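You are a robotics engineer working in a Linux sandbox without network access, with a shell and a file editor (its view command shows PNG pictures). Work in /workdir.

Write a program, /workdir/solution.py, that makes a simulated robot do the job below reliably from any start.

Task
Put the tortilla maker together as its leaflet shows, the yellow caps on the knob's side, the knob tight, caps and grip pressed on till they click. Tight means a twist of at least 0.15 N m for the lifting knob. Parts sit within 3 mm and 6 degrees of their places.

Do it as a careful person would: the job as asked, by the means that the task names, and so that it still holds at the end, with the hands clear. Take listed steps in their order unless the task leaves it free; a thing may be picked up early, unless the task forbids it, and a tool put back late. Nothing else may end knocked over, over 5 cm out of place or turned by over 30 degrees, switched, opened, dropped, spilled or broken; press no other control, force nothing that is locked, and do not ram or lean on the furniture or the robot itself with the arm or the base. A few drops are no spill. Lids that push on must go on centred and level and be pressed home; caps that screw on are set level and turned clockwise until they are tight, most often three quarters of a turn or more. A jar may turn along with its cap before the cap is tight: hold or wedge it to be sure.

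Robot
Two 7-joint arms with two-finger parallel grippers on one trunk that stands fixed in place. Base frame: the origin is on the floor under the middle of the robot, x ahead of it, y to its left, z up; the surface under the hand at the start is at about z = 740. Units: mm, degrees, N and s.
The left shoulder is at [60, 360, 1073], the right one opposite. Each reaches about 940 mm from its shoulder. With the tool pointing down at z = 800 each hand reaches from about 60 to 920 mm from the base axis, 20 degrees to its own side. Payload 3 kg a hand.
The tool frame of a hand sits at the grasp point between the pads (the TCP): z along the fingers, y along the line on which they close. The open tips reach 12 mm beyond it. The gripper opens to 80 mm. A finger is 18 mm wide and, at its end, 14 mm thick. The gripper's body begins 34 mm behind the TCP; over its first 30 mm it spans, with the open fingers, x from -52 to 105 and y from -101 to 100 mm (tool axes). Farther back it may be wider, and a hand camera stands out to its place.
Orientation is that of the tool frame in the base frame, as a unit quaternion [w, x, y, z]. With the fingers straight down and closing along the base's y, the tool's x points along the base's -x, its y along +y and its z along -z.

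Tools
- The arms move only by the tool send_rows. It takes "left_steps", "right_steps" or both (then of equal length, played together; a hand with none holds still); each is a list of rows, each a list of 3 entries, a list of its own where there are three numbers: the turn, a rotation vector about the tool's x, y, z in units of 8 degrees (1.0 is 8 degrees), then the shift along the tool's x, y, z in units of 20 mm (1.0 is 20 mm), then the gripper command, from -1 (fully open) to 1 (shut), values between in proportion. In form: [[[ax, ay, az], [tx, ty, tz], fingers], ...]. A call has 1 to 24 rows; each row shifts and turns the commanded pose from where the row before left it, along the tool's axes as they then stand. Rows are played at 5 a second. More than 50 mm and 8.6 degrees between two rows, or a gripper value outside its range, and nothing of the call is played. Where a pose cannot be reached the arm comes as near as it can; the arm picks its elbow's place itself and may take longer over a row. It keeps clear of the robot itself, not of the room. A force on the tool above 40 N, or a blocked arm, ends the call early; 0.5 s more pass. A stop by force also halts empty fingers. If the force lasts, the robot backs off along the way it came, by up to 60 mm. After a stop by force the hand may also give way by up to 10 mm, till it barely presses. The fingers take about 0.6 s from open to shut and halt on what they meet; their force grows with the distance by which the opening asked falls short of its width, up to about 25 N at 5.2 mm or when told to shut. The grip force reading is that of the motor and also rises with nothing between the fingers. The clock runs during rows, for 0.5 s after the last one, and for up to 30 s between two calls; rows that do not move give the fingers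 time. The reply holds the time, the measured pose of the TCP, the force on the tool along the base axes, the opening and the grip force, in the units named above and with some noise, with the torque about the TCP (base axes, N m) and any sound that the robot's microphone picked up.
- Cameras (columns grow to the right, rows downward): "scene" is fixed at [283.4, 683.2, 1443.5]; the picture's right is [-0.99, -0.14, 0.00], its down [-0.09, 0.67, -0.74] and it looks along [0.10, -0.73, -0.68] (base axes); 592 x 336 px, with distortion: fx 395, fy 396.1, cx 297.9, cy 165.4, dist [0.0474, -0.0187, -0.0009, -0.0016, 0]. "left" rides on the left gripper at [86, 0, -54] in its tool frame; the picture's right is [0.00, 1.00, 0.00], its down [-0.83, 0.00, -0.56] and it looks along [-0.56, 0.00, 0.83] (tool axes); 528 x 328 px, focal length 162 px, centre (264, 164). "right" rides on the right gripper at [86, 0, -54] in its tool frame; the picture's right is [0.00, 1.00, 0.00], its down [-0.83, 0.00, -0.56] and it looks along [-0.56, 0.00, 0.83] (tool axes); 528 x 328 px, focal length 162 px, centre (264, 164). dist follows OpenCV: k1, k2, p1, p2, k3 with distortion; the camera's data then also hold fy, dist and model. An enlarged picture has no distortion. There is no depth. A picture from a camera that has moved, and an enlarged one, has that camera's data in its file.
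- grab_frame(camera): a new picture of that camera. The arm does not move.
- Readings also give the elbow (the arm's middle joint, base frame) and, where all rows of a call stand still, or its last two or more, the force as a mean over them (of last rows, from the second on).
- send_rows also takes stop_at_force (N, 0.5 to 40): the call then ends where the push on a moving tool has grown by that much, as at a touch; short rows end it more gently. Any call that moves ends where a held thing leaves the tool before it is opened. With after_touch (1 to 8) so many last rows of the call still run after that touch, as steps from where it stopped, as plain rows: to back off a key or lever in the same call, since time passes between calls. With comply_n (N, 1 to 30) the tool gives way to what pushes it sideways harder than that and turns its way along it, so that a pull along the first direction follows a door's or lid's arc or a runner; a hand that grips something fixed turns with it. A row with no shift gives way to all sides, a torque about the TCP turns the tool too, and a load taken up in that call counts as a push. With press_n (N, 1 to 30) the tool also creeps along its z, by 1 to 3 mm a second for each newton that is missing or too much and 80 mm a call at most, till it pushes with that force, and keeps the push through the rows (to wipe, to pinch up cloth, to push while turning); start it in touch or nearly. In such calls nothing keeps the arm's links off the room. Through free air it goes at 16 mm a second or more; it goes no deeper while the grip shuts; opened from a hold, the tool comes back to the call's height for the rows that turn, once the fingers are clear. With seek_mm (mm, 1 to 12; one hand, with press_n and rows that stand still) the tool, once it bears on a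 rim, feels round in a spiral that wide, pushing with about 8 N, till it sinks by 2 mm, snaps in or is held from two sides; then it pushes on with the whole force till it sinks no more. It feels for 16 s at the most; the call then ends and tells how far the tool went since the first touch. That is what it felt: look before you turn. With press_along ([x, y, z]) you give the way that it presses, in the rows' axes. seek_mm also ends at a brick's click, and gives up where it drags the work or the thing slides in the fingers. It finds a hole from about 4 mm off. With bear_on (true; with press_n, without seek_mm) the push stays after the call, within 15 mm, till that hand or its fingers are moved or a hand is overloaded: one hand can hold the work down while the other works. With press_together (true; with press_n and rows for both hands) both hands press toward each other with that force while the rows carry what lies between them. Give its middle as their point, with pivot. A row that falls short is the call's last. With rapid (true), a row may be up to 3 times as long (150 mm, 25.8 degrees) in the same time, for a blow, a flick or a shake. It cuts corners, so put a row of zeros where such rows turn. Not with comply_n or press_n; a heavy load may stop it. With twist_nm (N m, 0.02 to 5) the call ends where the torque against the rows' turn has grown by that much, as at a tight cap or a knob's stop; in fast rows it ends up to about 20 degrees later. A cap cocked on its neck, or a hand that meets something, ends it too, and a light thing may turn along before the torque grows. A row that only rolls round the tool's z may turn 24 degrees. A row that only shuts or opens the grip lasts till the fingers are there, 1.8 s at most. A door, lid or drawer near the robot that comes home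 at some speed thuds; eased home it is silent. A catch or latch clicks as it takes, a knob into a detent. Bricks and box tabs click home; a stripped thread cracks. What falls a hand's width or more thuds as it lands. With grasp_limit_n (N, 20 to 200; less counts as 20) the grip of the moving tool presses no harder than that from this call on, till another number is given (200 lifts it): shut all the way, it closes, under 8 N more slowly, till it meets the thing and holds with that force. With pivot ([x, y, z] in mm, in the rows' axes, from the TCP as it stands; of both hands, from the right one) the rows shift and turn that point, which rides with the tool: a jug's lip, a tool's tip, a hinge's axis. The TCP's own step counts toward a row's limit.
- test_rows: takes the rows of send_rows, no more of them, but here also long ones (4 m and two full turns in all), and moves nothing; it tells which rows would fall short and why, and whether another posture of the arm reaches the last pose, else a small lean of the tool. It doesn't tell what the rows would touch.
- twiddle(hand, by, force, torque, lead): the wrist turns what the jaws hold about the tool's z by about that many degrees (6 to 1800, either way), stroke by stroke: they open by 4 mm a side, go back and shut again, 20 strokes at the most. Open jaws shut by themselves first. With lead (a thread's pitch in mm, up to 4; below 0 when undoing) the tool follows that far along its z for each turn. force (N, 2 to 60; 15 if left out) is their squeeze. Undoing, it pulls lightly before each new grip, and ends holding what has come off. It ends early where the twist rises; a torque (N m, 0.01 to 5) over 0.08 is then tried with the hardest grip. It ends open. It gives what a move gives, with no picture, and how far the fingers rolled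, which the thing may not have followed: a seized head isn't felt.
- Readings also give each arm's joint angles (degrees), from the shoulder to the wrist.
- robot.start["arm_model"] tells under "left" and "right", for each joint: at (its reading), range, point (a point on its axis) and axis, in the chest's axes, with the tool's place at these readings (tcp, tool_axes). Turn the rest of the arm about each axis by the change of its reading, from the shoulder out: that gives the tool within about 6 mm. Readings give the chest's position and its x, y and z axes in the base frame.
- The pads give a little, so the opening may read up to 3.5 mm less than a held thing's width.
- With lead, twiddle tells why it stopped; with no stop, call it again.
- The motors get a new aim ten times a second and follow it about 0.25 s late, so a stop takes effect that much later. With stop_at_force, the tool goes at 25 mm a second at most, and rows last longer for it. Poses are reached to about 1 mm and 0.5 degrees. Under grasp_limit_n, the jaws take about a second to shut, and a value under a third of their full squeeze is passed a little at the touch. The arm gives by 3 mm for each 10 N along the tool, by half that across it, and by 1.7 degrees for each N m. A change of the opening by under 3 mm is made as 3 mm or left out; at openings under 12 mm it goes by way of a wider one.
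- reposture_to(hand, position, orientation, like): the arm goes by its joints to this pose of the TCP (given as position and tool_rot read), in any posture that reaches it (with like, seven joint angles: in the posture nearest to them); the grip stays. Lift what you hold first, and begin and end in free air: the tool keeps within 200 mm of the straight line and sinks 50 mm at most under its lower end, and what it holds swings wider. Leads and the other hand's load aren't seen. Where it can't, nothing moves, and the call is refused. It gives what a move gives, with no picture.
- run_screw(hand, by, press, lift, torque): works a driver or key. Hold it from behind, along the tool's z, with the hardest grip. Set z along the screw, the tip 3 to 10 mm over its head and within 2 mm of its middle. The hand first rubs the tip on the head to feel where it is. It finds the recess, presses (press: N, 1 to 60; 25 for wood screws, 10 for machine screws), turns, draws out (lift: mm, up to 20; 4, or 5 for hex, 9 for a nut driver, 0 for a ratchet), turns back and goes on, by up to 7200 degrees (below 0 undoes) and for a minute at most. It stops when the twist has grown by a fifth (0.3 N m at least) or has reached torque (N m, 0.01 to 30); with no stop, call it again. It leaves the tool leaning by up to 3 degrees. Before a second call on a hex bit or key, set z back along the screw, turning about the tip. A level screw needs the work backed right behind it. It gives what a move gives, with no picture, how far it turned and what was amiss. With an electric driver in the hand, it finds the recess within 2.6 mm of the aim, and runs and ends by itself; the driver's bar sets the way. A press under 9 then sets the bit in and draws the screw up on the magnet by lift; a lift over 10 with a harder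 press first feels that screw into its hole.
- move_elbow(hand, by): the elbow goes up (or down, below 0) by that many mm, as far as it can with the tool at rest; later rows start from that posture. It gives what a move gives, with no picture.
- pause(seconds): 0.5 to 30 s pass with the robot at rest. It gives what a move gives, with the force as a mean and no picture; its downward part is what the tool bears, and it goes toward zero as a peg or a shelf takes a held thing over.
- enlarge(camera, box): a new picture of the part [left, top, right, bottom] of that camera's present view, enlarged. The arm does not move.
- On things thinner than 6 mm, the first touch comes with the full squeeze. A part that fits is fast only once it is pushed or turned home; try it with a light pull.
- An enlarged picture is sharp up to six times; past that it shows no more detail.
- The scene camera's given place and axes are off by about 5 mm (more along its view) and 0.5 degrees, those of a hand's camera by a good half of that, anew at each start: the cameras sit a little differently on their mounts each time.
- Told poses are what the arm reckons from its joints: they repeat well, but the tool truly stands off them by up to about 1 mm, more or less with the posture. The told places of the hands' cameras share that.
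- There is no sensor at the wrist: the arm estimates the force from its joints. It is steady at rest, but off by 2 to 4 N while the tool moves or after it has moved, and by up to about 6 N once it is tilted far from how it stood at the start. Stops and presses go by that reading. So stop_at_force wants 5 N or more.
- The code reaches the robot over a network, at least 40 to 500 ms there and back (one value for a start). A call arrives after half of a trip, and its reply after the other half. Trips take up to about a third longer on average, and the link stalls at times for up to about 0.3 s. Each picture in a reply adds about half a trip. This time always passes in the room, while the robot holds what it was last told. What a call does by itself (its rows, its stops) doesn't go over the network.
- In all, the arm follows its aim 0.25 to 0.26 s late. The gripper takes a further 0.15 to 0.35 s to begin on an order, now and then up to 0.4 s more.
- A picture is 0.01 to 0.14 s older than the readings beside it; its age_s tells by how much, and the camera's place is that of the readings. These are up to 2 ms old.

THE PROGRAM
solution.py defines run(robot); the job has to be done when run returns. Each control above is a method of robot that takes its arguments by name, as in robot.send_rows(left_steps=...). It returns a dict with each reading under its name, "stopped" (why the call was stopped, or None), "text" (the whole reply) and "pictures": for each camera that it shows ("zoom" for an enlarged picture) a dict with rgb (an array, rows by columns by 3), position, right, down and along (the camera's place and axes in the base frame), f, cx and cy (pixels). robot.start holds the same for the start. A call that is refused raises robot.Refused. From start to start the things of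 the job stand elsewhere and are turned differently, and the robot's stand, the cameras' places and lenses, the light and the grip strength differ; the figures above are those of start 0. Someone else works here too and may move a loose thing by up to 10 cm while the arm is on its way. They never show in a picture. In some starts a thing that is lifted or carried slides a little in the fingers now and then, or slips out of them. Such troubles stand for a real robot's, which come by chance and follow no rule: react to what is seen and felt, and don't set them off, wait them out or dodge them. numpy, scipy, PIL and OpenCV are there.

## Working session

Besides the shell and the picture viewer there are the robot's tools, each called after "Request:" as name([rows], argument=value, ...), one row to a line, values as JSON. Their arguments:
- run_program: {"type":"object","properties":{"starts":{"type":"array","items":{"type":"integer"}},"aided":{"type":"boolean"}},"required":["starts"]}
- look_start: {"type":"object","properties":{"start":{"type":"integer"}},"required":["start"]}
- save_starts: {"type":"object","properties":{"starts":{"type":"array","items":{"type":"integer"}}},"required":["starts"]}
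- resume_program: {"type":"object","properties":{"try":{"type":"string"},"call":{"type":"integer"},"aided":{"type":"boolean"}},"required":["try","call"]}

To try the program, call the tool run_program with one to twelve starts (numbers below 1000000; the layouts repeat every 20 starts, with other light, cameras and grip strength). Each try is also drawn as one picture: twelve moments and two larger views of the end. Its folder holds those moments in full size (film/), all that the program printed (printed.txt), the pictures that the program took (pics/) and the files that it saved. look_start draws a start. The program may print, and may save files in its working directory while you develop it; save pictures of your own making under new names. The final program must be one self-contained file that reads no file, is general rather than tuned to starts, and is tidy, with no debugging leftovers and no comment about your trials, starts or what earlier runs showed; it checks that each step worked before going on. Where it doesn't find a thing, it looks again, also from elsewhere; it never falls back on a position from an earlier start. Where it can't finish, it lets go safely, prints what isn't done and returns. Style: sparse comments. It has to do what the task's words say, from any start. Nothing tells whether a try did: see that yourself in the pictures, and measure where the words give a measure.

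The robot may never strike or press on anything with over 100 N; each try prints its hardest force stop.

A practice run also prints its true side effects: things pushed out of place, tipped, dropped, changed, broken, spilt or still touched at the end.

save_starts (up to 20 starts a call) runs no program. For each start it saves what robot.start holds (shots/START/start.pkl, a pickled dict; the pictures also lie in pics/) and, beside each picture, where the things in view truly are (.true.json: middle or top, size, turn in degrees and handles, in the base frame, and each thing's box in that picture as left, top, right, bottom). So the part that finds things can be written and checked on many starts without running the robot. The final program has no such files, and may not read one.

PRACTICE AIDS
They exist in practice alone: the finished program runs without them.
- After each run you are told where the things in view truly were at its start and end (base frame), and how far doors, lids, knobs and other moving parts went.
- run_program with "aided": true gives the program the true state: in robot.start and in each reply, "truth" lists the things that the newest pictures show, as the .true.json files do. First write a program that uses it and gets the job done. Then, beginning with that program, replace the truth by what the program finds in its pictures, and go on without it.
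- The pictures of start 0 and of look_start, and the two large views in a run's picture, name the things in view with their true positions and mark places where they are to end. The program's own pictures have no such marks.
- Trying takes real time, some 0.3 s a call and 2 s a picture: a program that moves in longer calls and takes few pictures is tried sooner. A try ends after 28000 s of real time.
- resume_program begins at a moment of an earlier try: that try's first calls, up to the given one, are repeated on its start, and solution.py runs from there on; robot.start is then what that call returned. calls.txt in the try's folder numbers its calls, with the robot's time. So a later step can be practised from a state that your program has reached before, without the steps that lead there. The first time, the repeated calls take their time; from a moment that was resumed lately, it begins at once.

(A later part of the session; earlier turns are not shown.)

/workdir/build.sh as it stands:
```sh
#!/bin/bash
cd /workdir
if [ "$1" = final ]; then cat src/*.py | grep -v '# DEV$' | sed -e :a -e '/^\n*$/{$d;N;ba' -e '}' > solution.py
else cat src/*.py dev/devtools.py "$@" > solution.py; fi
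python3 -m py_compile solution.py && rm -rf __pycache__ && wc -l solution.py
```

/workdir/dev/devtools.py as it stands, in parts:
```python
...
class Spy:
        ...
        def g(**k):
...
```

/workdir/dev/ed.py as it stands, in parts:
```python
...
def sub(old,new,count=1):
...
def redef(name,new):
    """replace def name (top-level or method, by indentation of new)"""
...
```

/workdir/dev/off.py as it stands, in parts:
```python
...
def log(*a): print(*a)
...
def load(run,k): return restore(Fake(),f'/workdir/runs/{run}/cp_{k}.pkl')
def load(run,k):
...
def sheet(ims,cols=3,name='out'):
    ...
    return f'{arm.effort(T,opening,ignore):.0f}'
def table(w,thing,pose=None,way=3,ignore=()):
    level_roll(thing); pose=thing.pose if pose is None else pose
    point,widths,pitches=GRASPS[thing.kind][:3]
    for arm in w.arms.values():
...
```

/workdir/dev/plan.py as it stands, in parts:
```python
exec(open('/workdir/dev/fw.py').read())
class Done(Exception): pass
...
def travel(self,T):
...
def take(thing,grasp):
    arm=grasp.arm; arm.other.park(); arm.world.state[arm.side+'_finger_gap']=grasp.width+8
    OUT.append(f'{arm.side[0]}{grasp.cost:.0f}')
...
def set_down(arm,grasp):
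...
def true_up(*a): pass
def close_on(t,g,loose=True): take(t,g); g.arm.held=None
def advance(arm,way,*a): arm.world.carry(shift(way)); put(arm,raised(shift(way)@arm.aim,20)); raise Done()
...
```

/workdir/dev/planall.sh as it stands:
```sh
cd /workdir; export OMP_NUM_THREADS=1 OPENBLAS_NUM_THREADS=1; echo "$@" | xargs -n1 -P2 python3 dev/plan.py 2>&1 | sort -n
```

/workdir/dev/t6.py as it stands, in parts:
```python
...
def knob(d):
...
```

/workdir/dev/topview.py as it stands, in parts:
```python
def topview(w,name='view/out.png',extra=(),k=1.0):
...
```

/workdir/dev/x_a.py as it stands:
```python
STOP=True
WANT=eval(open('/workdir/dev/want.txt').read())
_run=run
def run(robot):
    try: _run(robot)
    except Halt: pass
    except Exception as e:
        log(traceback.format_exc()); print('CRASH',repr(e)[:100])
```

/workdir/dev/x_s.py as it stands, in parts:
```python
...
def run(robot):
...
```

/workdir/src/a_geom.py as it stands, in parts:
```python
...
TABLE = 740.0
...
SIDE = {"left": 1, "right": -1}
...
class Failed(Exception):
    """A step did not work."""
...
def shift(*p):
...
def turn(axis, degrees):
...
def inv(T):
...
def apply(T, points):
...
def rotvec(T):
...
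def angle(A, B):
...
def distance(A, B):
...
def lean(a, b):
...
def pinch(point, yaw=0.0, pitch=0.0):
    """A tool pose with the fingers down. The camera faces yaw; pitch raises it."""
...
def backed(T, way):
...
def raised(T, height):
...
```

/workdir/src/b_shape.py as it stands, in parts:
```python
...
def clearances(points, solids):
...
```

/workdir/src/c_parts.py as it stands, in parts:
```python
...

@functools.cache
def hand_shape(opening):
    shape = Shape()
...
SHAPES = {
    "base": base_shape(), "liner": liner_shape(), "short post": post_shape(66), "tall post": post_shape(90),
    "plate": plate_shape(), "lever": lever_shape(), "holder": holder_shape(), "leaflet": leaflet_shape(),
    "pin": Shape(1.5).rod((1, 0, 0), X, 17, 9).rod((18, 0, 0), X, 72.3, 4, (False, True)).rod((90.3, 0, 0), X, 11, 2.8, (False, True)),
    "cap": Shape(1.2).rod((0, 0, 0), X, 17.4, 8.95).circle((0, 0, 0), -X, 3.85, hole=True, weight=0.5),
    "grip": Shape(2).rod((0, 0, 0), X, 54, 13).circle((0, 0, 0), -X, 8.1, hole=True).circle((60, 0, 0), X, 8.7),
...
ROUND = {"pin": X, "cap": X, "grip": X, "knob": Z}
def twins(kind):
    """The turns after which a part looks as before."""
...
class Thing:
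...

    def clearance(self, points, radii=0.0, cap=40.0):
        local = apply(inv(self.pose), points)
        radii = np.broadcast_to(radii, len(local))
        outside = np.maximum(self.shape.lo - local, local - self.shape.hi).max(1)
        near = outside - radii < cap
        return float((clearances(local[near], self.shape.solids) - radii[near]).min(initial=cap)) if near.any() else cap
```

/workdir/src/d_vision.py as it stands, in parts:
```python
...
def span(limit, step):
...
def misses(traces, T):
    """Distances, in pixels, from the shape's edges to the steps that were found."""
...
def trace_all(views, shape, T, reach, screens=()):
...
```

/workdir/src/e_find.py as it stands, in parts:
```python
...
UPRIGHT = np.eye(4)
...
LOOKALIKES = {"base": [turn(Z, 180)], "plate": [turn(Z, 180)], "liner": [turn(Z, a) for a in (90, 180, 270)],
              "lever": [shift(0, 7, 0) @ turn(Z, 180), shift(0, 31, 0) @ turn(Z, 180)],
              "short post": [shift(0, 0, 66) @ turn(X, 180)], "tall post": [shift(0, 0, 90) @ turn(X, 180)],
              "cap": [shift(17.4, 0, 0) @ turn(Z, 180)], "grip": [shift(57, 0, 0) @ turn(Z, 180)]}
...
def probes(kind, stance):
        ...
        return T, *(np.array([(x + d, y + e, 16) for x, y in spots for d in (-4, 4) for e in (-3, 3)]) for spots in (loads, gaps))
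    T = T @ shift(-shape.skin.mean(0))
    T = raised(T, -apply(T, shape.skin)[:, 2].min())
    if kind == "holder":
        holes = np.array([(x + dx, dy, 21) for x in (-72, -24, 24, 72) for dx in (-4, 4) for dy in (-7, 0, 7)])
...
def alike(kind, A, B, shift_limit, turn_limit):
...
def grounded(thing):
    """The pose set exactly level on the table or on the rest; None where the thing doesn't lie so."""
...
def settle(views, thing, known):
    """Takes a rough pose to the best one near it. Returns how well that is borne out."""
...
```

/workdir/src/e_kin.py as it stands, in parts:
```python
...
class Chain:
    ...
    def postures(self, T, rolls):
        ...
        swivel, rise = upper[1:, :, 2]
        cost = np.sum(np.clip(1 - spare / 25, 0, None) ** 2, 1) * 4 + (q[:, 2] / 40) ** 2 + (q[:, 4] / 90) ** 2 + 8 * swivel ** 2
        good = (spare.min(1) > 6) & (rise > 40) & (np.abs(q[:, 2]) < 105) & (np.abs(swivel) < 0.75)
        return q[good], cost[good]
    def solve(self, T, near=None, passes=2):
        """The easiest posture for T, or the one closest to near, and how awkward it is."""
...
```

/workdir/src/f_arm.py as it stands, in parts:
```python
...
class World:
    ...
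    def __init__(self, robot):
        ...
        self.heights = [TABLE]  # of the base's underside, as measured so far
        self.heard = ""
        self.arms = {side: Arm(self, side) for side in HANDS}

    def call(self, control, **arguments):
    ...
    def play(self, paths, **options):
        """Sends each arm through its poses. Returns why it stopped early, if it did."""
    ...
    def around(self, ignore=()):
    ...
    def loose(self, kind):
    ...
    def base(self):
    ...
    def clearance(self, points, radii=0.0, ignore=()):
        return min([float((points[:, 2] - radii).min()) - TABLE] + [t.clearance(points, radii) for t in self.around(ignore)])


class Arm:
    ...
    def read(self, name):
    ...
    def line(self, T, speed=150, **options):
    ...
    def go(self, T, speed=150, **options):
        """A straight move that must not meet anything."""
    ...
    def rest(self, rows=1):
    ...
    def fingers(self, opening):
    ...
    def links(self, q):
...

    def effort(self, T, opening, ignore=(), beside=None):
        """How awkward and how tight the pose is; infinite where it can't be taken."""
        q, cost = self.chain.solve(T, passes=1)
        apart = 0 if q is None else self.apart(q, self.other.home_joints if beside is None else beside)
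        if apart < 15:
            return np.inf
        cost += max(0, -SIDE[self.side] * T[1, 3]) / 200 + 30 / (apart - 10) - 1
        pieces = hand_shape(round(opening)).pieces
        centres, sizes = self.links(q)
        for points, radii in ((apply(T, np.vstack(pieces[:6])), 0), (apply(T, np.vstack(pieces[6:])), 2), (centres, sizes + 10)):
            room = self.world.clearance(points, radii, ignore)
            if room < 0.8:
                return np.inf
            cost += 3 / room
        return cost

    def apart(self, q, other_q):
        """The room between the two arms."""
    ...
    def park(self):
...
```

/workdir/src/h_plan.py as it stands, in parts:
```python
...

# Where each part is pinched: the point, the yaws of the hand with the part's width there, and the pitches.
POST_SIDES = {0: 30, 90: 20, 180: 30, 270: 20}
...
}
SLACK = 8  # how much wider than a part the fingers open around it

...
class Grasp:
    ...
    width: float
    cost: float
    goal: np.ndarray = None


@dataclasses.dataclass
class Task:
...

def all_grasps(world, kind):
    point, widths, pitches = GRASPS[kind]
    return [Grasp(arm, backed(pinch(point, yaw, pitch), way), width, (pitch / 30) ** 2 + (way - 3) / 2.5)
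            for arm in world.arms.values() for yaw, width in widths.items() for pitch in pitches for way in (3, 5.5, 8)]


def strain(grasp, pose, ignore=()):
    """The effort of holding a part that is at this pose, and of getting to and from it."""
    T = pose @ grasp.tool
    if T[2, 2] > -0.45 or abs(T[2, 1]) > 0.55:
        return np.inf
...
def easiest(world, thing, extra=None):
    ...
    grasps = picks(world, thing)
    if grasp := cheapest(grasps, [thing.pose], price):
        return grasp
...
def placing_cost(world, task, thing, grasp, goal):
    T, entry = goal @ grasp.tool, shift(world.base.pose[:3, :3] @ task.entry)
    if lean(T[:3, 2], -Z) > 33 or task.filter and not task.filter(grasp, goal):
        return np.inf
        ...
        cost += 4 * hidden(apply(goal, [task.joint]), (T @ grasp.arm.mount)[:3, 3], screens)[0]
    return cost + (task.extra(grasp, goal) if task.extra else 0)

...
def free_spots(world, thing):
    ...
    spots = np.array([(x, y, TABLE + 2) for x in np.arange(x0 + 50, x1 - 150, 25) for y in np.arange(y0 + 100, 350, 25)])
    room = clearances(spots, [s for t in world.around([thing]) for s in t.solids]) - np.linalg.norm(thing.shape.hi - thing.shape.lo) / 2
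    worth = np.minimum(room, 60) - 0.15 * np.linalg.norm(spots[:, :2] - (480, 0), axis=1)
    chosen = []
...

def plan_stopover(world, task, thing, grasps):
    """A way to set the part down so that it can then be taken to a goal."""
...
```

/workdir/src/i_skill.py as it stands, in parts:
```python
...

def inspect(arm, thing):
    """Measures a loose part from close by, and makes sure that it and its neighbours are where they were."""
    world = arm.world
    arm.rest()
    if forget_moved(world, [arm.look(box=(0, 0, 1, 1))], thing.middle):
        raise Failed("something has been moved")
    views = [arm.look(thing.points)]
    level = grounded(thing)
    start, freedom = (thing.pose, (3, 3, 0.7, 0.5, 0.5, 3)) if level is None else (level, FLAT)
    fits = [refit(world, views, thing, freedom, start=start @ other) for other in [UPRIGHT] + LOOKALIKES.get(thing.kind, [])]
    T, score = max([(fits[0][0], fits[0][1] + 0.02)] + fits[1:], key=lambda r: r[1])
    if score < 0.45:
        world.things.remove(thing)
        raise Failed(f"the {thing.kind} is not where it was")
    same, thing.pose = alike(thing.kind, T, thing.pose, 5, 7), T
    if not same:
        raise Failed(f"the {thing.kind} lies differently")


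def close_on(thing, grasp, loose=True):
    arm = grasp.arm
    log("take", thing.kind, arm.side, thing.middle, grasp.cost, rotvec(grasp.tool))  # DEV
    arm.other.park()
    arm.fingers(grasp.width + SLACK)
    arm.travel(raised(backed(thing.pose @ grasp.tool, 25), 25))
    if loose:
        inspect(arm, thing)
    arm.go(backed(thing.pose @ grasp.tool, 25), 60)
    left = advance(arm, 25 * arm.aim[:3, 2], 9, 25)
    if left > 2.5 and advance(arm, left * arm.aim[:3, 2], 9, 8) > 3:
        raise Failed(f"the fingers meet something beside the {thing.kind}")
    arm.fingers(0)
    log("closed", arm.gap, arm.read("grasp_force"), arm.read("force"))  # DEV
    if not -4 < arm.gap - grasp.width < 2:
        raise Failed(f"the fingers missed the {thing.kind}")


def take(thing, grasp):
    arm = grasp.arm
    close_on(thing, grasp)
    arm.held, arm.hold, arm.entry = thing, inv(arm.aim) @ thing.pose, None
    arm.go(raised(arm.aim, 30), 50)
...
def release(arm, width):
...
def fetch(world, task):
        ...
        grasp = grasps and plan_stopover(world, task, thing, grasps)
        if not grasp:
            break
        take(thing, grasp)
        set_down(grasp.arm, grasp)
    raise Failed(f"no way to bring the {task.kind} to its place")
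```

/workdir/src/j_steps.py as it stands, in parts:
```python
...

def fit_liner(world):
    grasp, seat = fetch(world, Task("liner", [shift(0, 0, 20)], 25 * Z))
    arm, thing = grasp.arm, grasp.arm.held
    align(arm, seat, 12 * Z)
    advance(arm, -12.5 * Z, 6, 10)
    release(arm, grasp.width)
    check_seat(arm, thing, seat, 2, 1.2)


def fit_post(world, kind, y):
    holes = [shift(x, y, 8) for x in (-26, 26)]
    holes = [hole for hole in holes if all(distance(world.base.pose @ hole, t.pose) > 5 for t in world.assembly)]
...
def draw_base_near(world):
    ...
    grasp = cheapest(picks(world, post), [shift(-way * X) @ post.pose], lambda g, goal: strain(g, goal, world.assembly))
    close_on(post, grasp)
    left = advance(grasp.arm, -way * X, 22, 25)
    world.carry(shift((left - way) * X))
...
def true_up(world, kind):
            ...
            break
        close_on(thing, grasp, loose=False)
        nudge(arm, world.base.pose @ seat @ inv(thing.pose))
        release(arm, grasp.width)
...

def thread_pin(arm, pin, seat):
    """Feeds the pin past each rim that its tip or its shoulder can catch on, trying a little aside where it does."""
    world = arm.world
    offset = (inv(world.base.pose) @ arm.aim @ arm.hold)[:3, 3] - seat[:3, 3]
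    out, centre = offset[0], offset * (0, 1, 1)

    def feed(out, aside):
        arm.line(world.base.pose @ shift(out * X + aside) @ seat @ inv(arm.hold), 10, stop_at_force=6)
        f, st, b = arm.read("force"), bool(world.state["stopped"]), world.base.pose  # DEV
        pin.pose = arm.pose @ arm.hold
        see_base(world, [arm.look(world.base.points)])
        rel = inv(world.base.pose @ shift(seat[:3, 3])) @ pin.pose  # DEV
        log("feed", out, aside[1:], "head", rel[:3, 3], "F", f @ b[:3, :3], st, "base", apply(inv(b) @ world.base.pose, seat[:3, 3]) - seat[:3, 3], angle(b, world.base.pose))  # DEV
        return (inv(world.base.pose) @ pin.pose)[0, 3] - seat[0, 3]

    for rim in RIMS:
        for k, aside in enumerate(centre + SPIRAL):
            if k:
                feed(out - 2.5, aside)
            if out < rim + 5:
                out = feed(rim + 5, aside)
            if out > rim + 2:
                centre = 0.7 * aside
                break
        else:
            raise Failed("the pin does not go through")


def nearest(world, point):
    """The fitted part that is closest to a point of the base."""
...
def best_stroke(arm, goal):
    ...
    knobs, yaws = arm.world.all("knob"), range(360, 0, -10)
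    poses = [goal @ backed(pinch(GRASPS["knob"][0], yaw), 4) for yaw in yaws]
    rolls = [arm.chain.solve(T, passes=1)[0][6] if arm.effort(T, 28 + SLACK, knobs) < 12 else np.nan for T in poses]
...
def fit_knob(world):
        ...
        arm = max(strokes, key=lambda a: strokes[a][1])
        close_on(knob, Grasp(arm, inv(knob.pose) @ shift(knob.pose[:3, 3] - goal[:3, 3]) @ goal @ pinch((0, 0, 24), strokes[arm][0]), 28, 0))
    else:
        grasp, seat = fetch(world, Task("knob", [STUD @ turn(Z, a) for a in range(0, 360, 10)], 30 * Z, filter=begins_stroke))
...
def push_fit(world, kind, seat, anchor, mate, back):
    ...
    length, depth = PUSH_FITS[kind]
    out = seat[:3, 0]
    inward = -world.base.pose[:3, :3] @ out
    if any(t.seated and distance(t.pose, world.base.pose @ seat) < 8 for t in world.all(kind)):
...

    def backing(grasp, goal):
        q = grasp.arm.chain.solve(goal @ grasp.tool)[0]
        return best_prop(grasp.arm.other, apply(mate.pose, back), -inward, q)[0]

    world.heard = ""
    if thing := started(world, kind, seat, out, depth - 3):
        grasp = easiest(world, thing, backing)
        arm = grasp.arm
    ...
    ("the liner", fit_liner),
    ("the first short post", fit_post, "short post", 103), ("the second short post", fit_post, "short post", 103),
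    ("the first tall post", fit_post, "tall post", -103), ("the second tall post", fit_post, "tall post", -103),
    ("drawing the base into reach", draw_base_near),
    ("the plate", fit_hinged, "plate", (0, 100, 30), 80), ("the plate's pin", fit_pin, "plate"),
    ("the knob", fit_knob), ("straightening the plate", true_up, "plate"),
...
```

```bash
cd /workdir && cat > /tmp/e.py <<'E'
from ed import *
s=open('src/h_plan.py').read()
a=s.index('# Where each part is pinched'); b=s.index('SLACK = 8')
s=s[:a]+'''# Where each part is pinched: the points, best first, the yaws of the hand with the part's width there, and the pitches.
POST_SIDES = {0: 30, 90: 20, 180: 30, 270: 20}
GRASPS = {
    "liner": ([(94.5, 0, 14)], {90: 7, 270: 7}, span(15, 15)),
    "short post": ([(0, 0, 54), (0, 0, 40), (0, 0, 27)], POST_SIDES, span(90, 15)),
    "tall post": ([(0, 0, 78), (0, 0, 56), (0, 0, 34)], POST_SIDES, span(90, 15)),
    "plate": ([(0, 3, 33), (0, -12, 33)], {90: 29.6, 270: 29.6}, span(30, 10)),
    "lever": ([(0, 5, 12), (0, -30, 12), (0, 40, 12)], {90: 30, 270: 30}, span(40, 10)),
    "pin": ([(7, 0, 0), (5, 0, 0)], {0: 18}, span(20, 10)),
    "cap": ([(12.5, 0, 0.6), (14, 0, 0.6), (5, 0, 0)], {180: 16.5}, span(60, 10)),
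    "grip": ([(32, 0, 0), (44, 0, 0), (14, 0, 0)], {0: 26, 180: 26}, span(60, 15)),
    "knob": ([(0, 0, 20), (0, 0, 16)], {0: 28}, span(150, 15)),
}
# Further yaws, which only do for moving a part to a better place.
MAKESHIFTS = {"liner": {0: 29.4, 180: 29.4}, "pin": {180: 18}, "cap": {0: 16.5, 90: 17, 270: 17}, "knob": {180: 28}}
'''+s[b:]
open('src/h_plan.py','w').write(s)
sub('''    cost: float
    goal: np.ndarray = None
''','''    cost: float
    makeshift: bool = False
    start: np.ndarray = None  # the part's pose when it is taken
    goal: np.ndarray = None
''')
redef('level_roll','''
def same_poses(thing):
    """The poses that the part can equally be said to have."""
    if thing.kind not in ROUND:
        return [max((thing.pose @ twin for twin in twins(thing.kind)), key=lambda T: round(T[2, 2], 1))]
    axis = ROUND[thing.kind]
    level = min((thing.pose @ turn(axis, a) for a in span(90, 0.5)), key=lambda T: abs(T[2, 1]))
    return [level @ turn(axis, a) for a in range(0, 360, 30)]
''')
redef('all_grasps','''
def all_grasps(world, kind):
    points, widths, pitches = GRASPS[kind]
    sides = {**widths, **MAKESHIFTS.get(kind, {})}
    for arm, (k, point), yaw, pitch, way in itertools.product(world.arms.values(), enumerate(points), sides, pitches, (3, 5.5, 8)):
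        endwise = kind == "cap" and yaw % 180
        if not endwise or k == pitch == 0:
            tool = backed(pinch(SHAPES[kind].middle if endwise else point, yaw, pitch), way)
            yield Grasp(arm, tool, sides[yaw], min((pitch / 30) ** 2, 5) + (way - 3) / 2.5 + 1.5 * k, yaw not in widths)
''')
redef('picks','''
def picks(world, thing, ignore=()):
    """The ways to take a part where it lies, the easiest first. Those like one that has failed count as harder."""
    options = []
    for grasp, start in itertools.product(all_grasps(world, thing.kind), same_poses(thing)):
        cost = grasp.cost + strain(grasp, start, ignore)
        if np.isfinite(cost):
            T = start @ grasp.tool
            cost += 3 * sum(arm is grasp.arm and distance(T, U) < 30 and angle(T, U) < 25 for arm, U in world.misses)
            options.append(dataclasses.replace(grasp, cost=cost, start=start))
    return sorted(options, key=lambda g: g.cost)
''')
redef('easiest','''
def easiest(world, thing, extra=lambda grasp, pose: 0):
    """The best grasp on a part that is not lifted; a hand that is near it is preferred."""
    grasps = [g for g in picks(world, thing) if not g.makeshift]
    if grasp := cheapest(grasps, [thing.pose], lambda g, pose: distance(g.arm.aim, pose) / 100 + extra(g, g.start)):
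        return grasp
    raise Failed(f"no way to take hold of the {thing.kind}")
''')
sub('if lean(T[:3, 2], -Z) > 33 or','if grasp.makeshift or lean(T[:3, 2], -Z) > 33 or')
redef('cheapest','''
def cheapest(grasps, goals, price, limit=np.inf):
    best = None
    for grasp, goal in itertools.product(grasps, goals):
        if grasp.cost >= limit:
            break
        cost = grasp.cost + price(grasp, goal)
        if cost < limit:
            best, limit = dataclasses.replace(grasp, cost=cost, goal=goal), cost
    return best
''')
redef('plan_stopover','''
def landings(thing):
    """The stances in which a part can be set down, each with the tilt from which it then has to settle."""
    stances = range(3 if "post" in thing.kind else 1)
    if thing.kind not in ROUND or max(T[2, 2] for T in same_poses(thing)) > 0.95:
        return [(probes(thing.kind, stance)[0], 0) for stance in stances]
    tilts = [(0, 0), (15, 15), (-15, 15)] + ([(105, 40), (-105, 40)] if thing.kind == "knob" else [(30, 30), (-30, 30)])
    return [(on_floor(thing.shape, turn(Y, pitch)), tilt) for pitch, tilt in tilts]


def plan_stopover(world, task, thing, grasps, limit=np.inf):
    """A way to set the part down so that it can then be taken to its seat, if it has one."""
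    onward = [p for g in all_grasps(world, thing.kind) if task and g.cost < 4.5 and (p := plan_placing(world, task, thing, [g]))]
    onward.sort(key=lambda g: g.cost)
    best, price = None, lambda g, pose: strain(g, pose, [thing])
    for spot in free_spots(world, thing) if onward or not task else ():
        for (stance, tilt), yaw in itertools.product(landings(thing), range(0, 360, 30)):
            pose = shift(spot) @ turn(Z, yaw) @ stance
            second = cheapest(onward, [pose], price, limit)
            later = tilt / 4 + (second.cost if second else 40 * bool(task))
            if first := cheapest(grasps[:40], [pose], price, limit - later):
                limit = first.cost + later
                best = dataclasses.replace(first, cost=limit)
        if best and limit < 25:
            break
    return best
''')
sub('''    T = T @ shift(-shape.skin.mean(0))
    T = raised(T, -apply(T, shape.skin)[:, 2].min())
''','''    T = on_floor(shape, T)
''')
sub('''@functools.cache
def probes(''','''def on_floor(shape, T):
    T = T @ shift(-shape.skin.mean(0))
    return raised(T, -apply(T, shape.skin)[:, 2].min())


@functools.cache
def probes(''')
sub('''        self.heard = ""
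        self.arms''','''        self.heard = ""
        self.misses = []  # the arms and poses of grasps that came to nothing
        self.arms''')
sub('(rise > 40)','(rise > -50)')
redef('effort','''
    def effort(self, T, opening, ignore=(), beside=None):
        """How awkward and how tight the pose is; infinite where it can't be taken."""
        def tightness(points, radii):
            room = self.world.clearance(points, radii, ignore)
            return 3 / room if room > 0.8 else np.inf

        pieces = hand_shape(round(opening)).pieces
        cost = tightness(apply(T, np.vstack(pieces[:6])), 0)
        q, awkward = self.chain.solve(T, passes=1) if np.isfinite(cost) else (None, 0)
        apart = 0 if q is None else self.apart(q, self.other.home_joints if beside is None else beside)
        if apart < 15:
            return np.inf
        centres, sizes = self.links(q)
        cost += tightness(apply(T, np.vstack(pieces[6:])), 2) + tightness(centres, sizes + 10)
        return cost + awkward + max(0, -SIDE[self.side] * T[1, 3]) / 200 + 30 / (apart - 10) - 1
''')
redef('inspect','''
def inspect(arm, thing):
    """Measures a loose part from close by, and makes sure that it and its neighbours are where they were."""
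    world = arm.world
    arm.rest()
    if forget_moved(world, [arm.look(box=(0, 0, 1, 1))], thing.middle):
        raise Failed("something has been moved")
    views = [arm.look(thing.points)]
    level = grounded(thing)
    start, freedom = (thing.pose, (3, 3, 0.7, 0.5, 0.5, 3)) if level is None else (level, FLAT)
    fits = [refit(world, views, thing, freedom, start=start @ other) for other in [UPRIGHT] + LOOKALIKES.get(thing.kind, [])]
    evidence = lambda T, score: (score - 0.3) * sum(t["weight"].sum() for t in trace_all(views, thing.shape, T, 1))
    T, score = max([(fits[0][0], fits[0][1] + 0.02)] + fits[1:], key=lambda r: evidence(*r) if thing.kind == "liner" else r[1])
    if score < 0.45:
        world.things.remove(thing)
        raise Failed(f"the {thing.kind} is not where it was")
    same, thing.pose = alike(thing.kind, T, thing.pose, 5, 7), T
    if not same:
        raise Failed(f"the {thing.kind} lies differently")
''')
redef('close_on','''
def close_on(thing, grasp, loose=True):
    arm, world = grasp.arm, grasp.arm.world
    log("take", thing.kind, arm.side, thing.middle, grasp.cost, rotvec(grasp.tool))  # DEV
    thing.pose = grasp.start
    world.misses.append((arm, thing.pose @ grasp.tool))
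    arm.other.park()
    arm.fingers(grasp.width + SLACK)
    arm.travel(raised(backed(thing.pose @ grasp.tool, 25), 25))
    if loose:
        inspect(arm, thing)
    arm.go(backed(thing.pose @ grasp.tool, 25), 60)
    left = advance(arm, 25 * arm.aim[:3, 2], 9, 25)
    if left < 2.5 or advance(arm, left * arm.aim[:3, 2], 9, 8) < 3:
        arm.fingers(0)
    log("closed", arm.gap, arm.read("grasp_force"), arm.read("force"))  # DEV
    if not -4 < arm.gap - grasp.width < 2:
        if loose:
            world.things.remove(thing)
        raise Failed(f"the fingers missed the {thing.kind}")
    world.misses.pop()
''')
redef('fetch','''
def best_of(plans):
    return min(((thing, plan) for thing, plan in plans if plan), key=lambda p: p[1].cost, default=(None, None))


def plan_clearing(world, things):
    """A loose part that keeps the hands from one of these, and a way to move it off."""
    others = [t for t in world.around() if t.kind in GRASPS and not t.seated]
    for thing, other in itertools.product(things, others):
        if other is not thing and other.clearance(thing.points) < 40 and picks(world, thing, [other]):
            if grasp := plan_stopover(world, None, other, picks(world, other)):
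                return other, grasp
    return None, None


def fetch(world, task):
    """Picks up a part and brings it before one of its seats. Returns the grasp and that seat."""
    for _ in range(5):
        options = {thing: picks(world, thing) for thing in world.loose(task.kind)}
        thing, grasp = best_of((t, plan_placing(world, task, t, grasps)) for t, grasps in options.items())
        limit = grasp.cost - 2 if grasp else np.inf
        moved, move = best_of((t, plan_stopover(world, task, t, grasps, limit)) for t, grasps in options.items() if grasps and limit > 8)
        if not grasp and not move:
            moved, move = plan_clearing(world, options)
        if move:
            take(moved, move)
            set_down(move.arm, move)
        elif grasp:
            seat = inv(world.base.pose) @ grasp.goal
            take(thing, grasp)
            grasp.arm.travel(world.base.pose @ shift(task.entry) @ seat @ inv(grasp.arm.hold))
            grasp.arm.entry = grasp.arm.aim
            return grasp, seat
        else:
            break
    raise Failed(f"no way to bring the {task.kind} to its place")
''')
redef('fit_liner','''
def fit_liner(world):
    grasp, seat = fetch(world, Task("liner", [shift(0, 0, 20)], 25 * Z))
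    arm, thing = grasp.arm, grasp.arm.held
    align(arm, seat, 10 * Z)
    advance(arm, -9.5 * Z, 6, 10)
    corners = [(1.6, 1.6, 0), (1.6, -1.6, 0), (-1.6, -1.6, 0), (-1.6, 1.6, 0), (0, 0, 0)]
    world.play({arm: [shift(world.base.pose[:3, :3] @ corner) @ arm.aim for corner in corners for _ in range(3)]})
    release(arm, grasp.width)
    check_seat(arm, thing, seat, 2, 1.2)
''')
redef('thread_pin','''
def thread_pin(arm, pin, seat):
    """Feeds the pin in short steps, following the base, and tries a little aside where it catches on a rim."""
    world = arm.world
    offset = (inv(world.base.pose) @ arm.aim @ arm.hold)[:3, 3] - seat[:3, 3]
    out, centre, catches = offset[0], offset * (0, 1, 1), 0

    def feed(out):
        arm.line(world.base.pose @ shift(out * X + centre + SPIRAL[catches]) @ seat @ inv(arm.hold), 10, stop_at_force=6)
        f, st, b = arm.read("force"), bool(world.state["stopped"]), world.base.pose  # DEV
        pin.pose = arm.pose @ arm.hold
        see_base(world, [arm.look(world.base.points)])
        rel = inv(world.base.pose @ shift(seat[:3, 3])) @ pin.pose  # DEV
        log("feed", out, catches, "head", rel[:3, 3], "F", f @ b[:3, :3], st, "base", apply(inv(b) @ world.base.pose, seat[:3, 3]) - seat[:3, 3], angle(b, world.base.pose))  # DEV
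        return (inv(world.base.pose) @ pin.pose)[0, 3] - seat[0, 3]

    while catches < len(SPIRAL):
        if catches:
            feed(out - 2.5)
        aim = min(out + 6, 0.7)
        out = feed(aim)
        if out < aim - 3:
            catches += 1
        elif aim > 0:
            return
        else:
            centre, catches = 0.9 * (centre + SPIRAL[catches]), 0
    raise Failed("the pin does not go through")
''')
s=open('src/j_steps.py').read()
import re
s=re.sub(r'RIMS = .*\n','',s); open('src/j_steps.py','w').write(s)
sub('GRASPS["knob"][0], yaw)','GRASPS["knob"][0][0], yaw)')
sub('''        close_on(knob, Grasp(arm, inv(knob.pose) @ shift(knob.pose[:3, 3] - goal[:3, 3]) @ goal @ pinch((0, 0, 24), strokes[arm][0]), 28, 0))
''','''        close_on(knob, Grasp(arm, pinch((0, 0, 24), strokes[arm][0]), 28, 0, start=shift(knob.pose[:3, 3] - goal[:3, 3]) @ goal))
''')
sub('''        close_on(thing, grasp, loose=False)
        nudge''','''        close_on(thing, dataclasses.replace(grasp, start=thing.pose), loose=False)
        nudge''')
E
PYTHONPATH=dev python3 /tmp/e.py
sed -i 's/level_roll(thing); pose=thing.pose if pose is None else pose/pose=max(same_poses(thing),key=lambda T:T[2,2]) if pose is None else pose/; s/point,widths,pitches=GRASPS\[thing.kind\]\[:3\]/point,widths,pitches=GRASPS[thing.kind]; point=point[k]/; s/way=3,ignore=())/way=3,ignore=(),k=0)/' dev/off.py
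sed -i 's/    arm=grasp.arm; arm.other.park()/    thing.pose=grasp.start; arm=grasp.arm; arm.other.park()/' dev/plan.py
rm runs/plan/*; time dev/planall.sh 0 17 19 2 16 9
```

```text
Still running in the background as job /tmp/bash_jobs.1000/36d4fb89658b (pid 6546).
```

```bash
cd /workdir && cat /tmp/bash_jobs.1000/36d4fb89658b/stdout; cat > /tmp/t.py <<'E'
import sys,cProfile,pstats; sys.argv=['x','0']
cProfile.run("exec(open('dev/plan.py').read())",'/tmp/prof')
pstats.Stats('/tmp/prof').sort_stats('cumtime').print_stats(28)
E
OMP_NUM_THREADS=1 python3 /tmp/t.py | cut -c1-130 | tail -32; sed -n '/^def clearances/,/^def [a-z]*(/p' src/b_shape.py; sed -n '/^def apply/,/^def/p;/^def inv/,/^def/p;/^def turn/,/^def/p' src/a_geom.py
```

```text
0 x=455: lin:r3 pos:r2 pos:r3 pos:l2 pos:r2 pla:l2 pin:l6 kno:r7VIA(492,105)r4 lev:l3 pin:r10VIA(538,157)l5 cap:r12FAIL no free way fo cap:r12FAIL no free way fo gri:l9 467s
2 x=666: lin:r3 pos:l2 pos:r3 pos:r1 pos:r4 rea:r1 pla:l2 pin:l6 kno:r4 lev:l3 pin:l8 cap:r7 cap:r7 gri:r13 137s
9 x=752: lin:r3 pos:r2 pos:r3 pos:r2 pos:l2 rea:r1 pla:l2 pin:l8 kno:r4 lev:l3 pin:r10 cap:r7 cap:r7 gri:r11 141s
16 x=670: lin:r3 pos:r2 pos:l51VIA(497,301)l20<0,120,120h>VIA(480,30)r2 pos:r1 pos:r2 rea:r1 pla:l2 pin:r9VIA(651,130)l4 kno:r4 lev:l3 pin:r10VIA(651,130)l4 cap:r7 cap:r7 gri:r9 168s
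17 x=396: lin:r4VIA(529,-395)r3 pos:r1 pos:r3 pos:l2 pos:r2 pla:l2 pin:l6 kno:l6 lev:r4<2,0,0> pin:l9 cap:r12 cap:l13<2,0,25>VIA(482,76)r7 gri:r9 392s
19 x=468: lin:FAIL no way to brin pos:r2 pos:l4 pos:r1 pos:l3 pla:r2 pin:r8 kno:r4<1,0,25h> lev:l3 pin:r10 cap:r14VIA(484,49)l7 cap:r14VIA(484,49)l6 gri:r8<1,0,25h> 320s

   ncalls  tottime  percall  cumtime  percall filename:lineno(function)
    401/1    0.006    0.000  534.443  534.443 {built-in method builtins.exec}
       13    0.001    0.000  533.624   41.048 <string>:18(fetch)
       13    0.001    0.000  533.593   41.046 /workdir/src/i_skill.py:163(fetch)
    92739    1.069    0.000  438.474    0.005 /workdir/src/f_arm.py:139(effort)
        3    0.000    0.000  381.390  127.130 /workdir/src/j_steps.py:275(push_fit)
389504/156341    0.218    0.000  367.887    0.002 {built-in method builtins.min}
       30    0.000    0.000  367.782   12.259 /workdir/src/i_skill.py:149(best_of)
       49    0.000    0.000  367.782    7.506 /workdir/src/i_skill.py:150(<genexpr>)
     2084    0.042    0.000  367.493    0.176 /workdir/src/h_plan.py:107(cheapest)
        2    0.000    0.000  355.750  177.875 /workdir/src/j_steps.py:328(fit_cap)
  4905182   66.400    0.000  326.209    0.000 /workdir/src/c_parts.py:131(clearance)
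     1460    0.016    0.000  314.929    0.216 /workdir/src/h_plan.py:118(plan_placing)
    47021    0.164    0.000  314.873    0.007 /workdir/src/h_plan.py:94(placing_cost)
       21    0.000    0.000  312.458   14.879 /workdir/src/i_skill.py:169(<genexpr>)
        6    0.005    0.001  312.457   52.076 /workdir/src/h_plan.py:144(plan_stopover)
   247629    2.545    0.000  312.254    0.001 /workdir/src/f_arm.py:65(clearance)
      988    0.021    0.000  272.419    0.276 /workdir/src/j_steps.py:283(backing)
      988    0.685    0.001  269.854    0.273 /workdir/src/j_steps.py:232(best_prop)
   202797    0.155    0.000  253.385    0.001 /workdir/src/f_arm.py:141(tightness)
    61949    0.322    0.000  187.649    0.003 /workdir/src/h_plan.py:62(strain)
 14644499  141.375    0.000  141.375    0.000 {method 'reduce' of 'numpy.ufunc' objects}
    95352    0.968    0.000  131.863    0.001 /workdir/src/e_kin.py:74(solve)
  7305065    2.486    0.000  131.775    0.000 {method 'max' of 'numpy.ndarray' objects}
    97048   14.424    0.000  128.841    0.001 /workdir/src/e_kin.py:43(postures)
       20    0.092    0.005   94.413    4.721 /workdir/src/h_plan.py:74(picks)
       36    0.001    0.000   71.357    1.982 <string>:5(travel)
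       36    0.004    0.000   71.255    1.979 /workdir/src/f_arm.py:198(route)


def clearances(points, solids):
    out = np.full(len(points), 1e3)
    for planes in solids:
        out = np.minimum(out, (planes[:, :3] @ points.T + planes[:, 3:]).max(0))
    return out


def turn(axis, degrees):
    T = np.eye(4)
    T[:3, :3] = cv2.Rodrigues(np.radians(degrees) * np.asarray(axis, float))[0]
    return T


def frame(origin, axes):
def inv(T):
    return np.linalg.inv(T)


def apply(T, points):
def apply(T, points):
    return np.asarray(points, float) @ T[:3, :3].T + T[:3, 3]


def unit(v):
```

```bash
cd /workdir && cat > /tmp/e.py <<'E'
from ed import *
sub('{90: 7, 270: 7}, span(15, 15))','{90: 7, 270: 7}, span(45, 15))')
sub('''        return min([float((points[:, 2] - radii).min()) - TABLE] + [t.clearance(points, radii) for t in self.around(ignore)])
''','''        centre = points.mean(0)
        reach = (np.linalg.norm(points - centre, axis=1) + radii).max() + 40
        close = [t for t in self.around(ignore) if t.is_within(reach, centre)]
        return min([40, float((points[:, 2] - radii).min()) - TABLE] + [t.clearance(points, radii) for t in close])
''')
sub('''    def clearance(self, points, radii=0.0, cap=40.0):
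        local = apply(inv(self.pose), points)
        radii = np.broadcast_to(radii, len(local))
        outside = np.maximum(self.shape.lo - local, local - self.shape.hi).max(1)
''','''    def is_within(self, reach, point):
        local = (point - self.pose[:3, 3]) @ self.pose[:3, :3]
        return max(*(self.shape.lo - local), *(local - self.shape.hi)) < reach

    def clearance(self, points, radii=0.0, cap=40.0):
        local = apply(inv(self.pose), points)
        radii = np.broadcast_to(radii, len(local))
        outside = functools.reduce(np.maximum, np.maximum(self.shape.lo - local, local - self.shape.hi).T)
''')
sub('(q[:, 4] / 90) ** 2 +','(q[:, 4] / 70) ** 4 +')
sub('limit = grasp.cost - 2 if','limit = grasp.cost - 3 if')
sub('if grasps and limit > 8)','if grasps and limit > 10)')
sub('''    def backing(grasp, goal):
        q = grasp.arm.chain.solve(goal @ grasp.tool)[0]
        return best_prop(grasp.arm.other, apply(mate.pose, back), -inward, q)[0]
''','''    def backing(grasp, goal):
        q = grasp.arm.chain.solve(goal @ grasp.tool)[0]
        key = (grasp.arm, *np.round(q / 10))
        if key not in costs:
            costs[key] = best_prop(grasp.arm.other, apply(mate.pose, back), -inward, q)[0]
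        return costs[key]
''')
sub('''    out = seat[:3, 0]
''','''    out, costs = seat[:3, 0], {}
''')
sub('if task and g.cost < 4.5 and','if task and g.cost < 3 and')
E
PYTHONPATH=dev python3 /tmp/e.py; rm runs/plan/*; time dev/planall.sh 0 19 8 6
```

```text
0 x=455: lin:r3 pos:r2 pos:r3 pos:l2 pos:r2 pla:l2 pin:l6 kno:r8<1,0,0>q3=-87 lev:l3 pin:r10VIA(538,157)l5 cap:l12VIA(484,101)r6 cap:l12<2,0,0>VIA(484,101)r7 gri:r9q3=-80 114s
6 x=509: lin:r3 pos:l2 pos:r10VIA(244,319)l48VIA(445,230)l47VIA(445,230)l47VIA(445,230)l47VIA(445,230)FAIL no way to brin pos:l2 pos:r2 pla:l2 pin:r5 kno:r4 lev:r4 pin:r6 cap:r10VIA(399,101)l6 cap:r9VIA(399,101)l5 gri:r6 146s
8 x=745: lin:r3 pos:r2 pos:FAIL no way to brin pos:l2 pos:l50VIA(623,291)l16VIA(601,330)l2 rea:r1 pla:l2 pin:r6 kno:r9VIA(726,105)l4 lev:l8 pin:r9 cap:r6 cap:r7 gri:r14 70s
19 x=468: lin:r9VIA(597,-413)r3 pos:r2 pos:l4 pos:r1 pos:l3 pla:r2 pin:r8 kno:r4<1,0,25h> lev:l3 pin:l12 cap:r14VIA(484,49)l7 cap:r14VIA(484,49)l5 gri:r8<1,0,25h> 94s
real	4m20.849s
user	7m3.678s
sys	0m0.245s
```

```bash
cd /workdir && cat > /tmp/t.py <<'E'
exec(open('dev/fw.py').read())
ims=[]
for n in ['6pos','8pos']:
    w=load('plan',n); topview(w,'/tmp/a.png',k=0.6); im=cv2.imread('/tmp/a.png'); cv2.putText(im,n,(5,20),0,.7,(0,0,255)); ims.append(im)
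    t=w.loose('short post')[0]; print(t.pose); table(w,t,way=8); table(w,t,way=8,k=1)
sheet(ims,2)
E
python3 /tmp/t.py; ls runs | grep -E 'start(8|28|6|26)$'
```

```text
[[ -0.87   0.    -0.5  444.6 ]
 [ -0.5    0.     0.87 230.24]
 [  0.     1.     0.   755.  ]
 [  0.     0.     0.     1.  ]]
  l 90 30:body-table 45:body-table 60:4 75:1 90:1
  l 270 -90:2 -75:2 -60:7 -45:8 -30:body-table
  r 90 30:ik 45:ik 60:ik 75:ik 90:5
  r 270 -90:2 -75:2 -60:4 -45:ik -30:ik
  l 90 30:body-table 45:body-table 60:4 75:1 90:1
  l 270 -90:2 -75:2 -60:7 -45:8 -30:body-table
  r 90 30:ik 45:ik 60:ik 75:10 90:5
  r 270 -90:2 -75:2 -60:3 -45:ik -30:ik
[[  0.78  -0.63  -0.   820.78]
 [  0.63   0.78  -0.   327.57]
 [  0.    -0.     1.   739.5 ]
 [  0.     0.     0.     1.  ]]
  l 0 -60:ik -45:body-lever-7 -30:1 -15:1 0:1 15:ik 30:ik 45:ik 60:ik
  l 90 -60:ik -45:ik -30:ik -15:ik 0:ik 15:3 30:1 45:2 60:wrist-clutt-10
  l 180 -60:ik -45:ik -30:ik -15:ik 0:1 15:1 30:1 45:2 60:6
  l 270 -60:body-table -45:2 -30:1 -15:1 0:1 15:2 30:ik 45:ik 60:ik
  r 0 -60:ik -45:ik -30:ik -15:ik 0:ik 15:ik 30:ik 45:ik 60:ik
  r 90 -60:ik -45:ik -30:ik -15:ik 0:ik 15:ik 30:ik 45:ik 60:ik
  r 180 -60:ik -45:ik -30:ik -15:ik 0:ik 15:ik 30:ik 45:ik 60:ik
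  r 270 -60:ik -45:ik -30:ik -15:ik 0:ik 15:ik 30:ik 45:ik 60:ik
  l 0 -60:ik -45:body-table -30:1 -15:1 0:1 15:ik 30:ik 45:ik 60:ik
  l 90 -60:ik -45:ik -30:ik -15:ik 0:ik 15:4 30:2 45:2 60:wrist-clutt-10
  l 180 -60:ik -45:ik -30:ik -15:ik 0:1 15:1 30:1 45:3 60:body-lever-2
  l 270 -60:body-table -45:body-table -30:1 -15:1 0:1 15:3 30:ik 45:ik 60:ik
  r 0 -60:ik -45:ik -30:ik -15:ik 0:ik 15:ik 30:ik 45:ik 60:ik
  r 90 -60:ik -45:ik -30:ik -15:ik 0:ik 15:ik 30:ik 45:ik 60:ik
  r 180 -60:ik -45:ik -30:ik -15:ik 0:ik 15:ik 30:ik 45:ik 60:ik
  r 270 -60:ik -45:ik -30:ik -15:ik 0:ik 15:ik 30:ik 45:ik 60:ik
009_start26
009_start28
032_start8
034_start6
```

View /workdir/view/out.png

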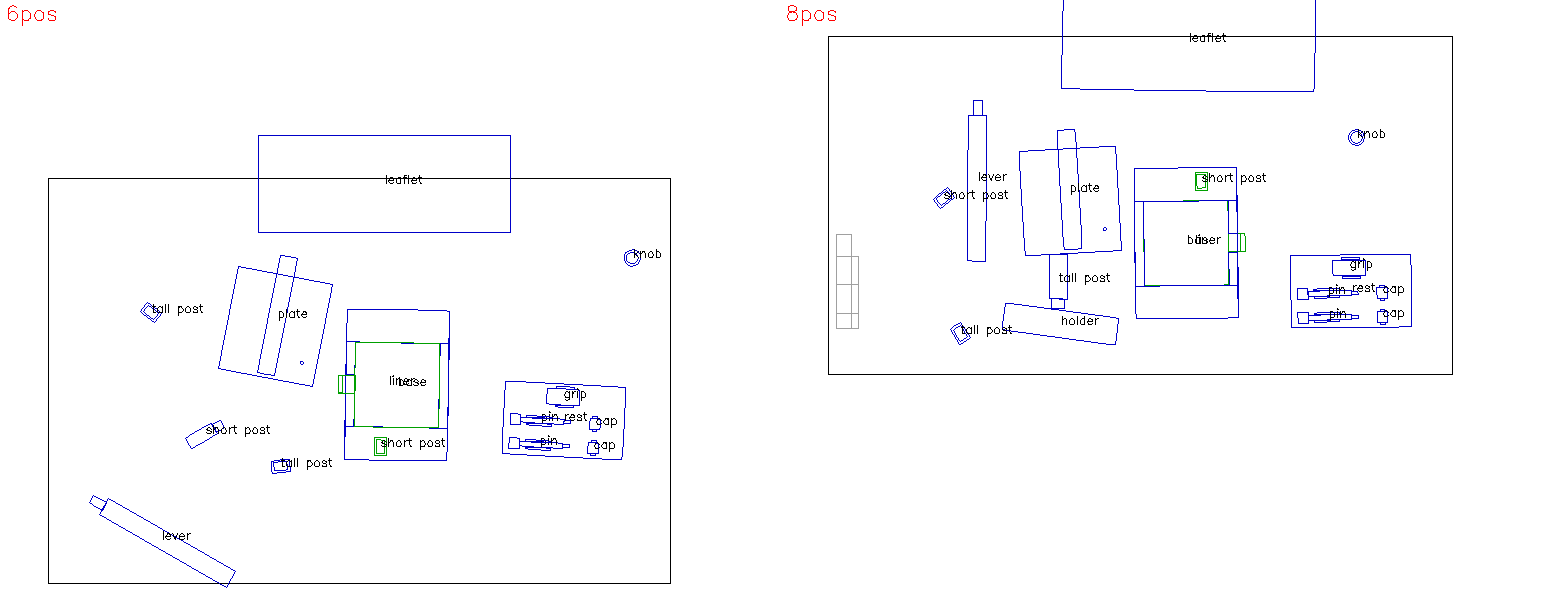

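```bash
cd /workdir && cat > /tmp/e.py <<'E'
from ed import *
sub('cheapest(grasps[:40], [pose]','cheapest(grasps, [pose]')
sub('''    room = clearances(spots, [s for t in world.around([thing]) for s in t.solids]) - np.linalg.norm(thing.shape.hi - thing.shape.lo) / 2
''','''    room = np.minimum(clearances(spots, [s for t in world.around([thing]) for s in t.solids]), spots[:, 0] - x0)
    room -= np.linalg.norm(thing.shape.hi - thing.shape.lo) / 2
''')
sub('lean(T[:3, 2], -Z) > 33 or task','lean(T[:3, 2], -Z) > 47 or task')
sub('''    return cost + (task.extra(grasp, goal) if task.extra else 0)''','''    return cost + 8 * (lean(T[:3, 2], -Z) > 33) + (task.extra(grasp, goal) if task.extra else 0)''')
sub('''    ("the first short post", fit_post, "short post", 103), ("the second short post", fit_post, "short post", 103),
''','''    ("the first short post", fit_post, "short post", 103),
    ("drawing the base into reach", draw_base_near),
    ("the second short post", fit_post, "short post", 103),
''')
sub('''    close_on(post, grasp)
    left = advance(grasp.arm, -way * X, 22, 25)''','''    if not grasp:
        return
    close_on(post, grasp, loose=False)
    left = advance(grasp.arm, -way * X, 22, 25)''')
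E
PYTHONPATH=dev python3 /tmp/e.py; sed -i 's/^STOP=True/STOP=False/' dev/x_a.py; cat >> dev/x_a.py <<'E'
TRIES=3
E
./build.sh dev/x_a.py; cat dev/lg.sh
```

```text
2191 solution.py
#!/bin/bash
# lg.sh run [n] : tail of log without tracebacks
grep -v -E "\] found|^  |^$|weak fit" /workdir/runs/$1/log.txt | cut -c1-${3:-200} | tail -${2:-30}
```

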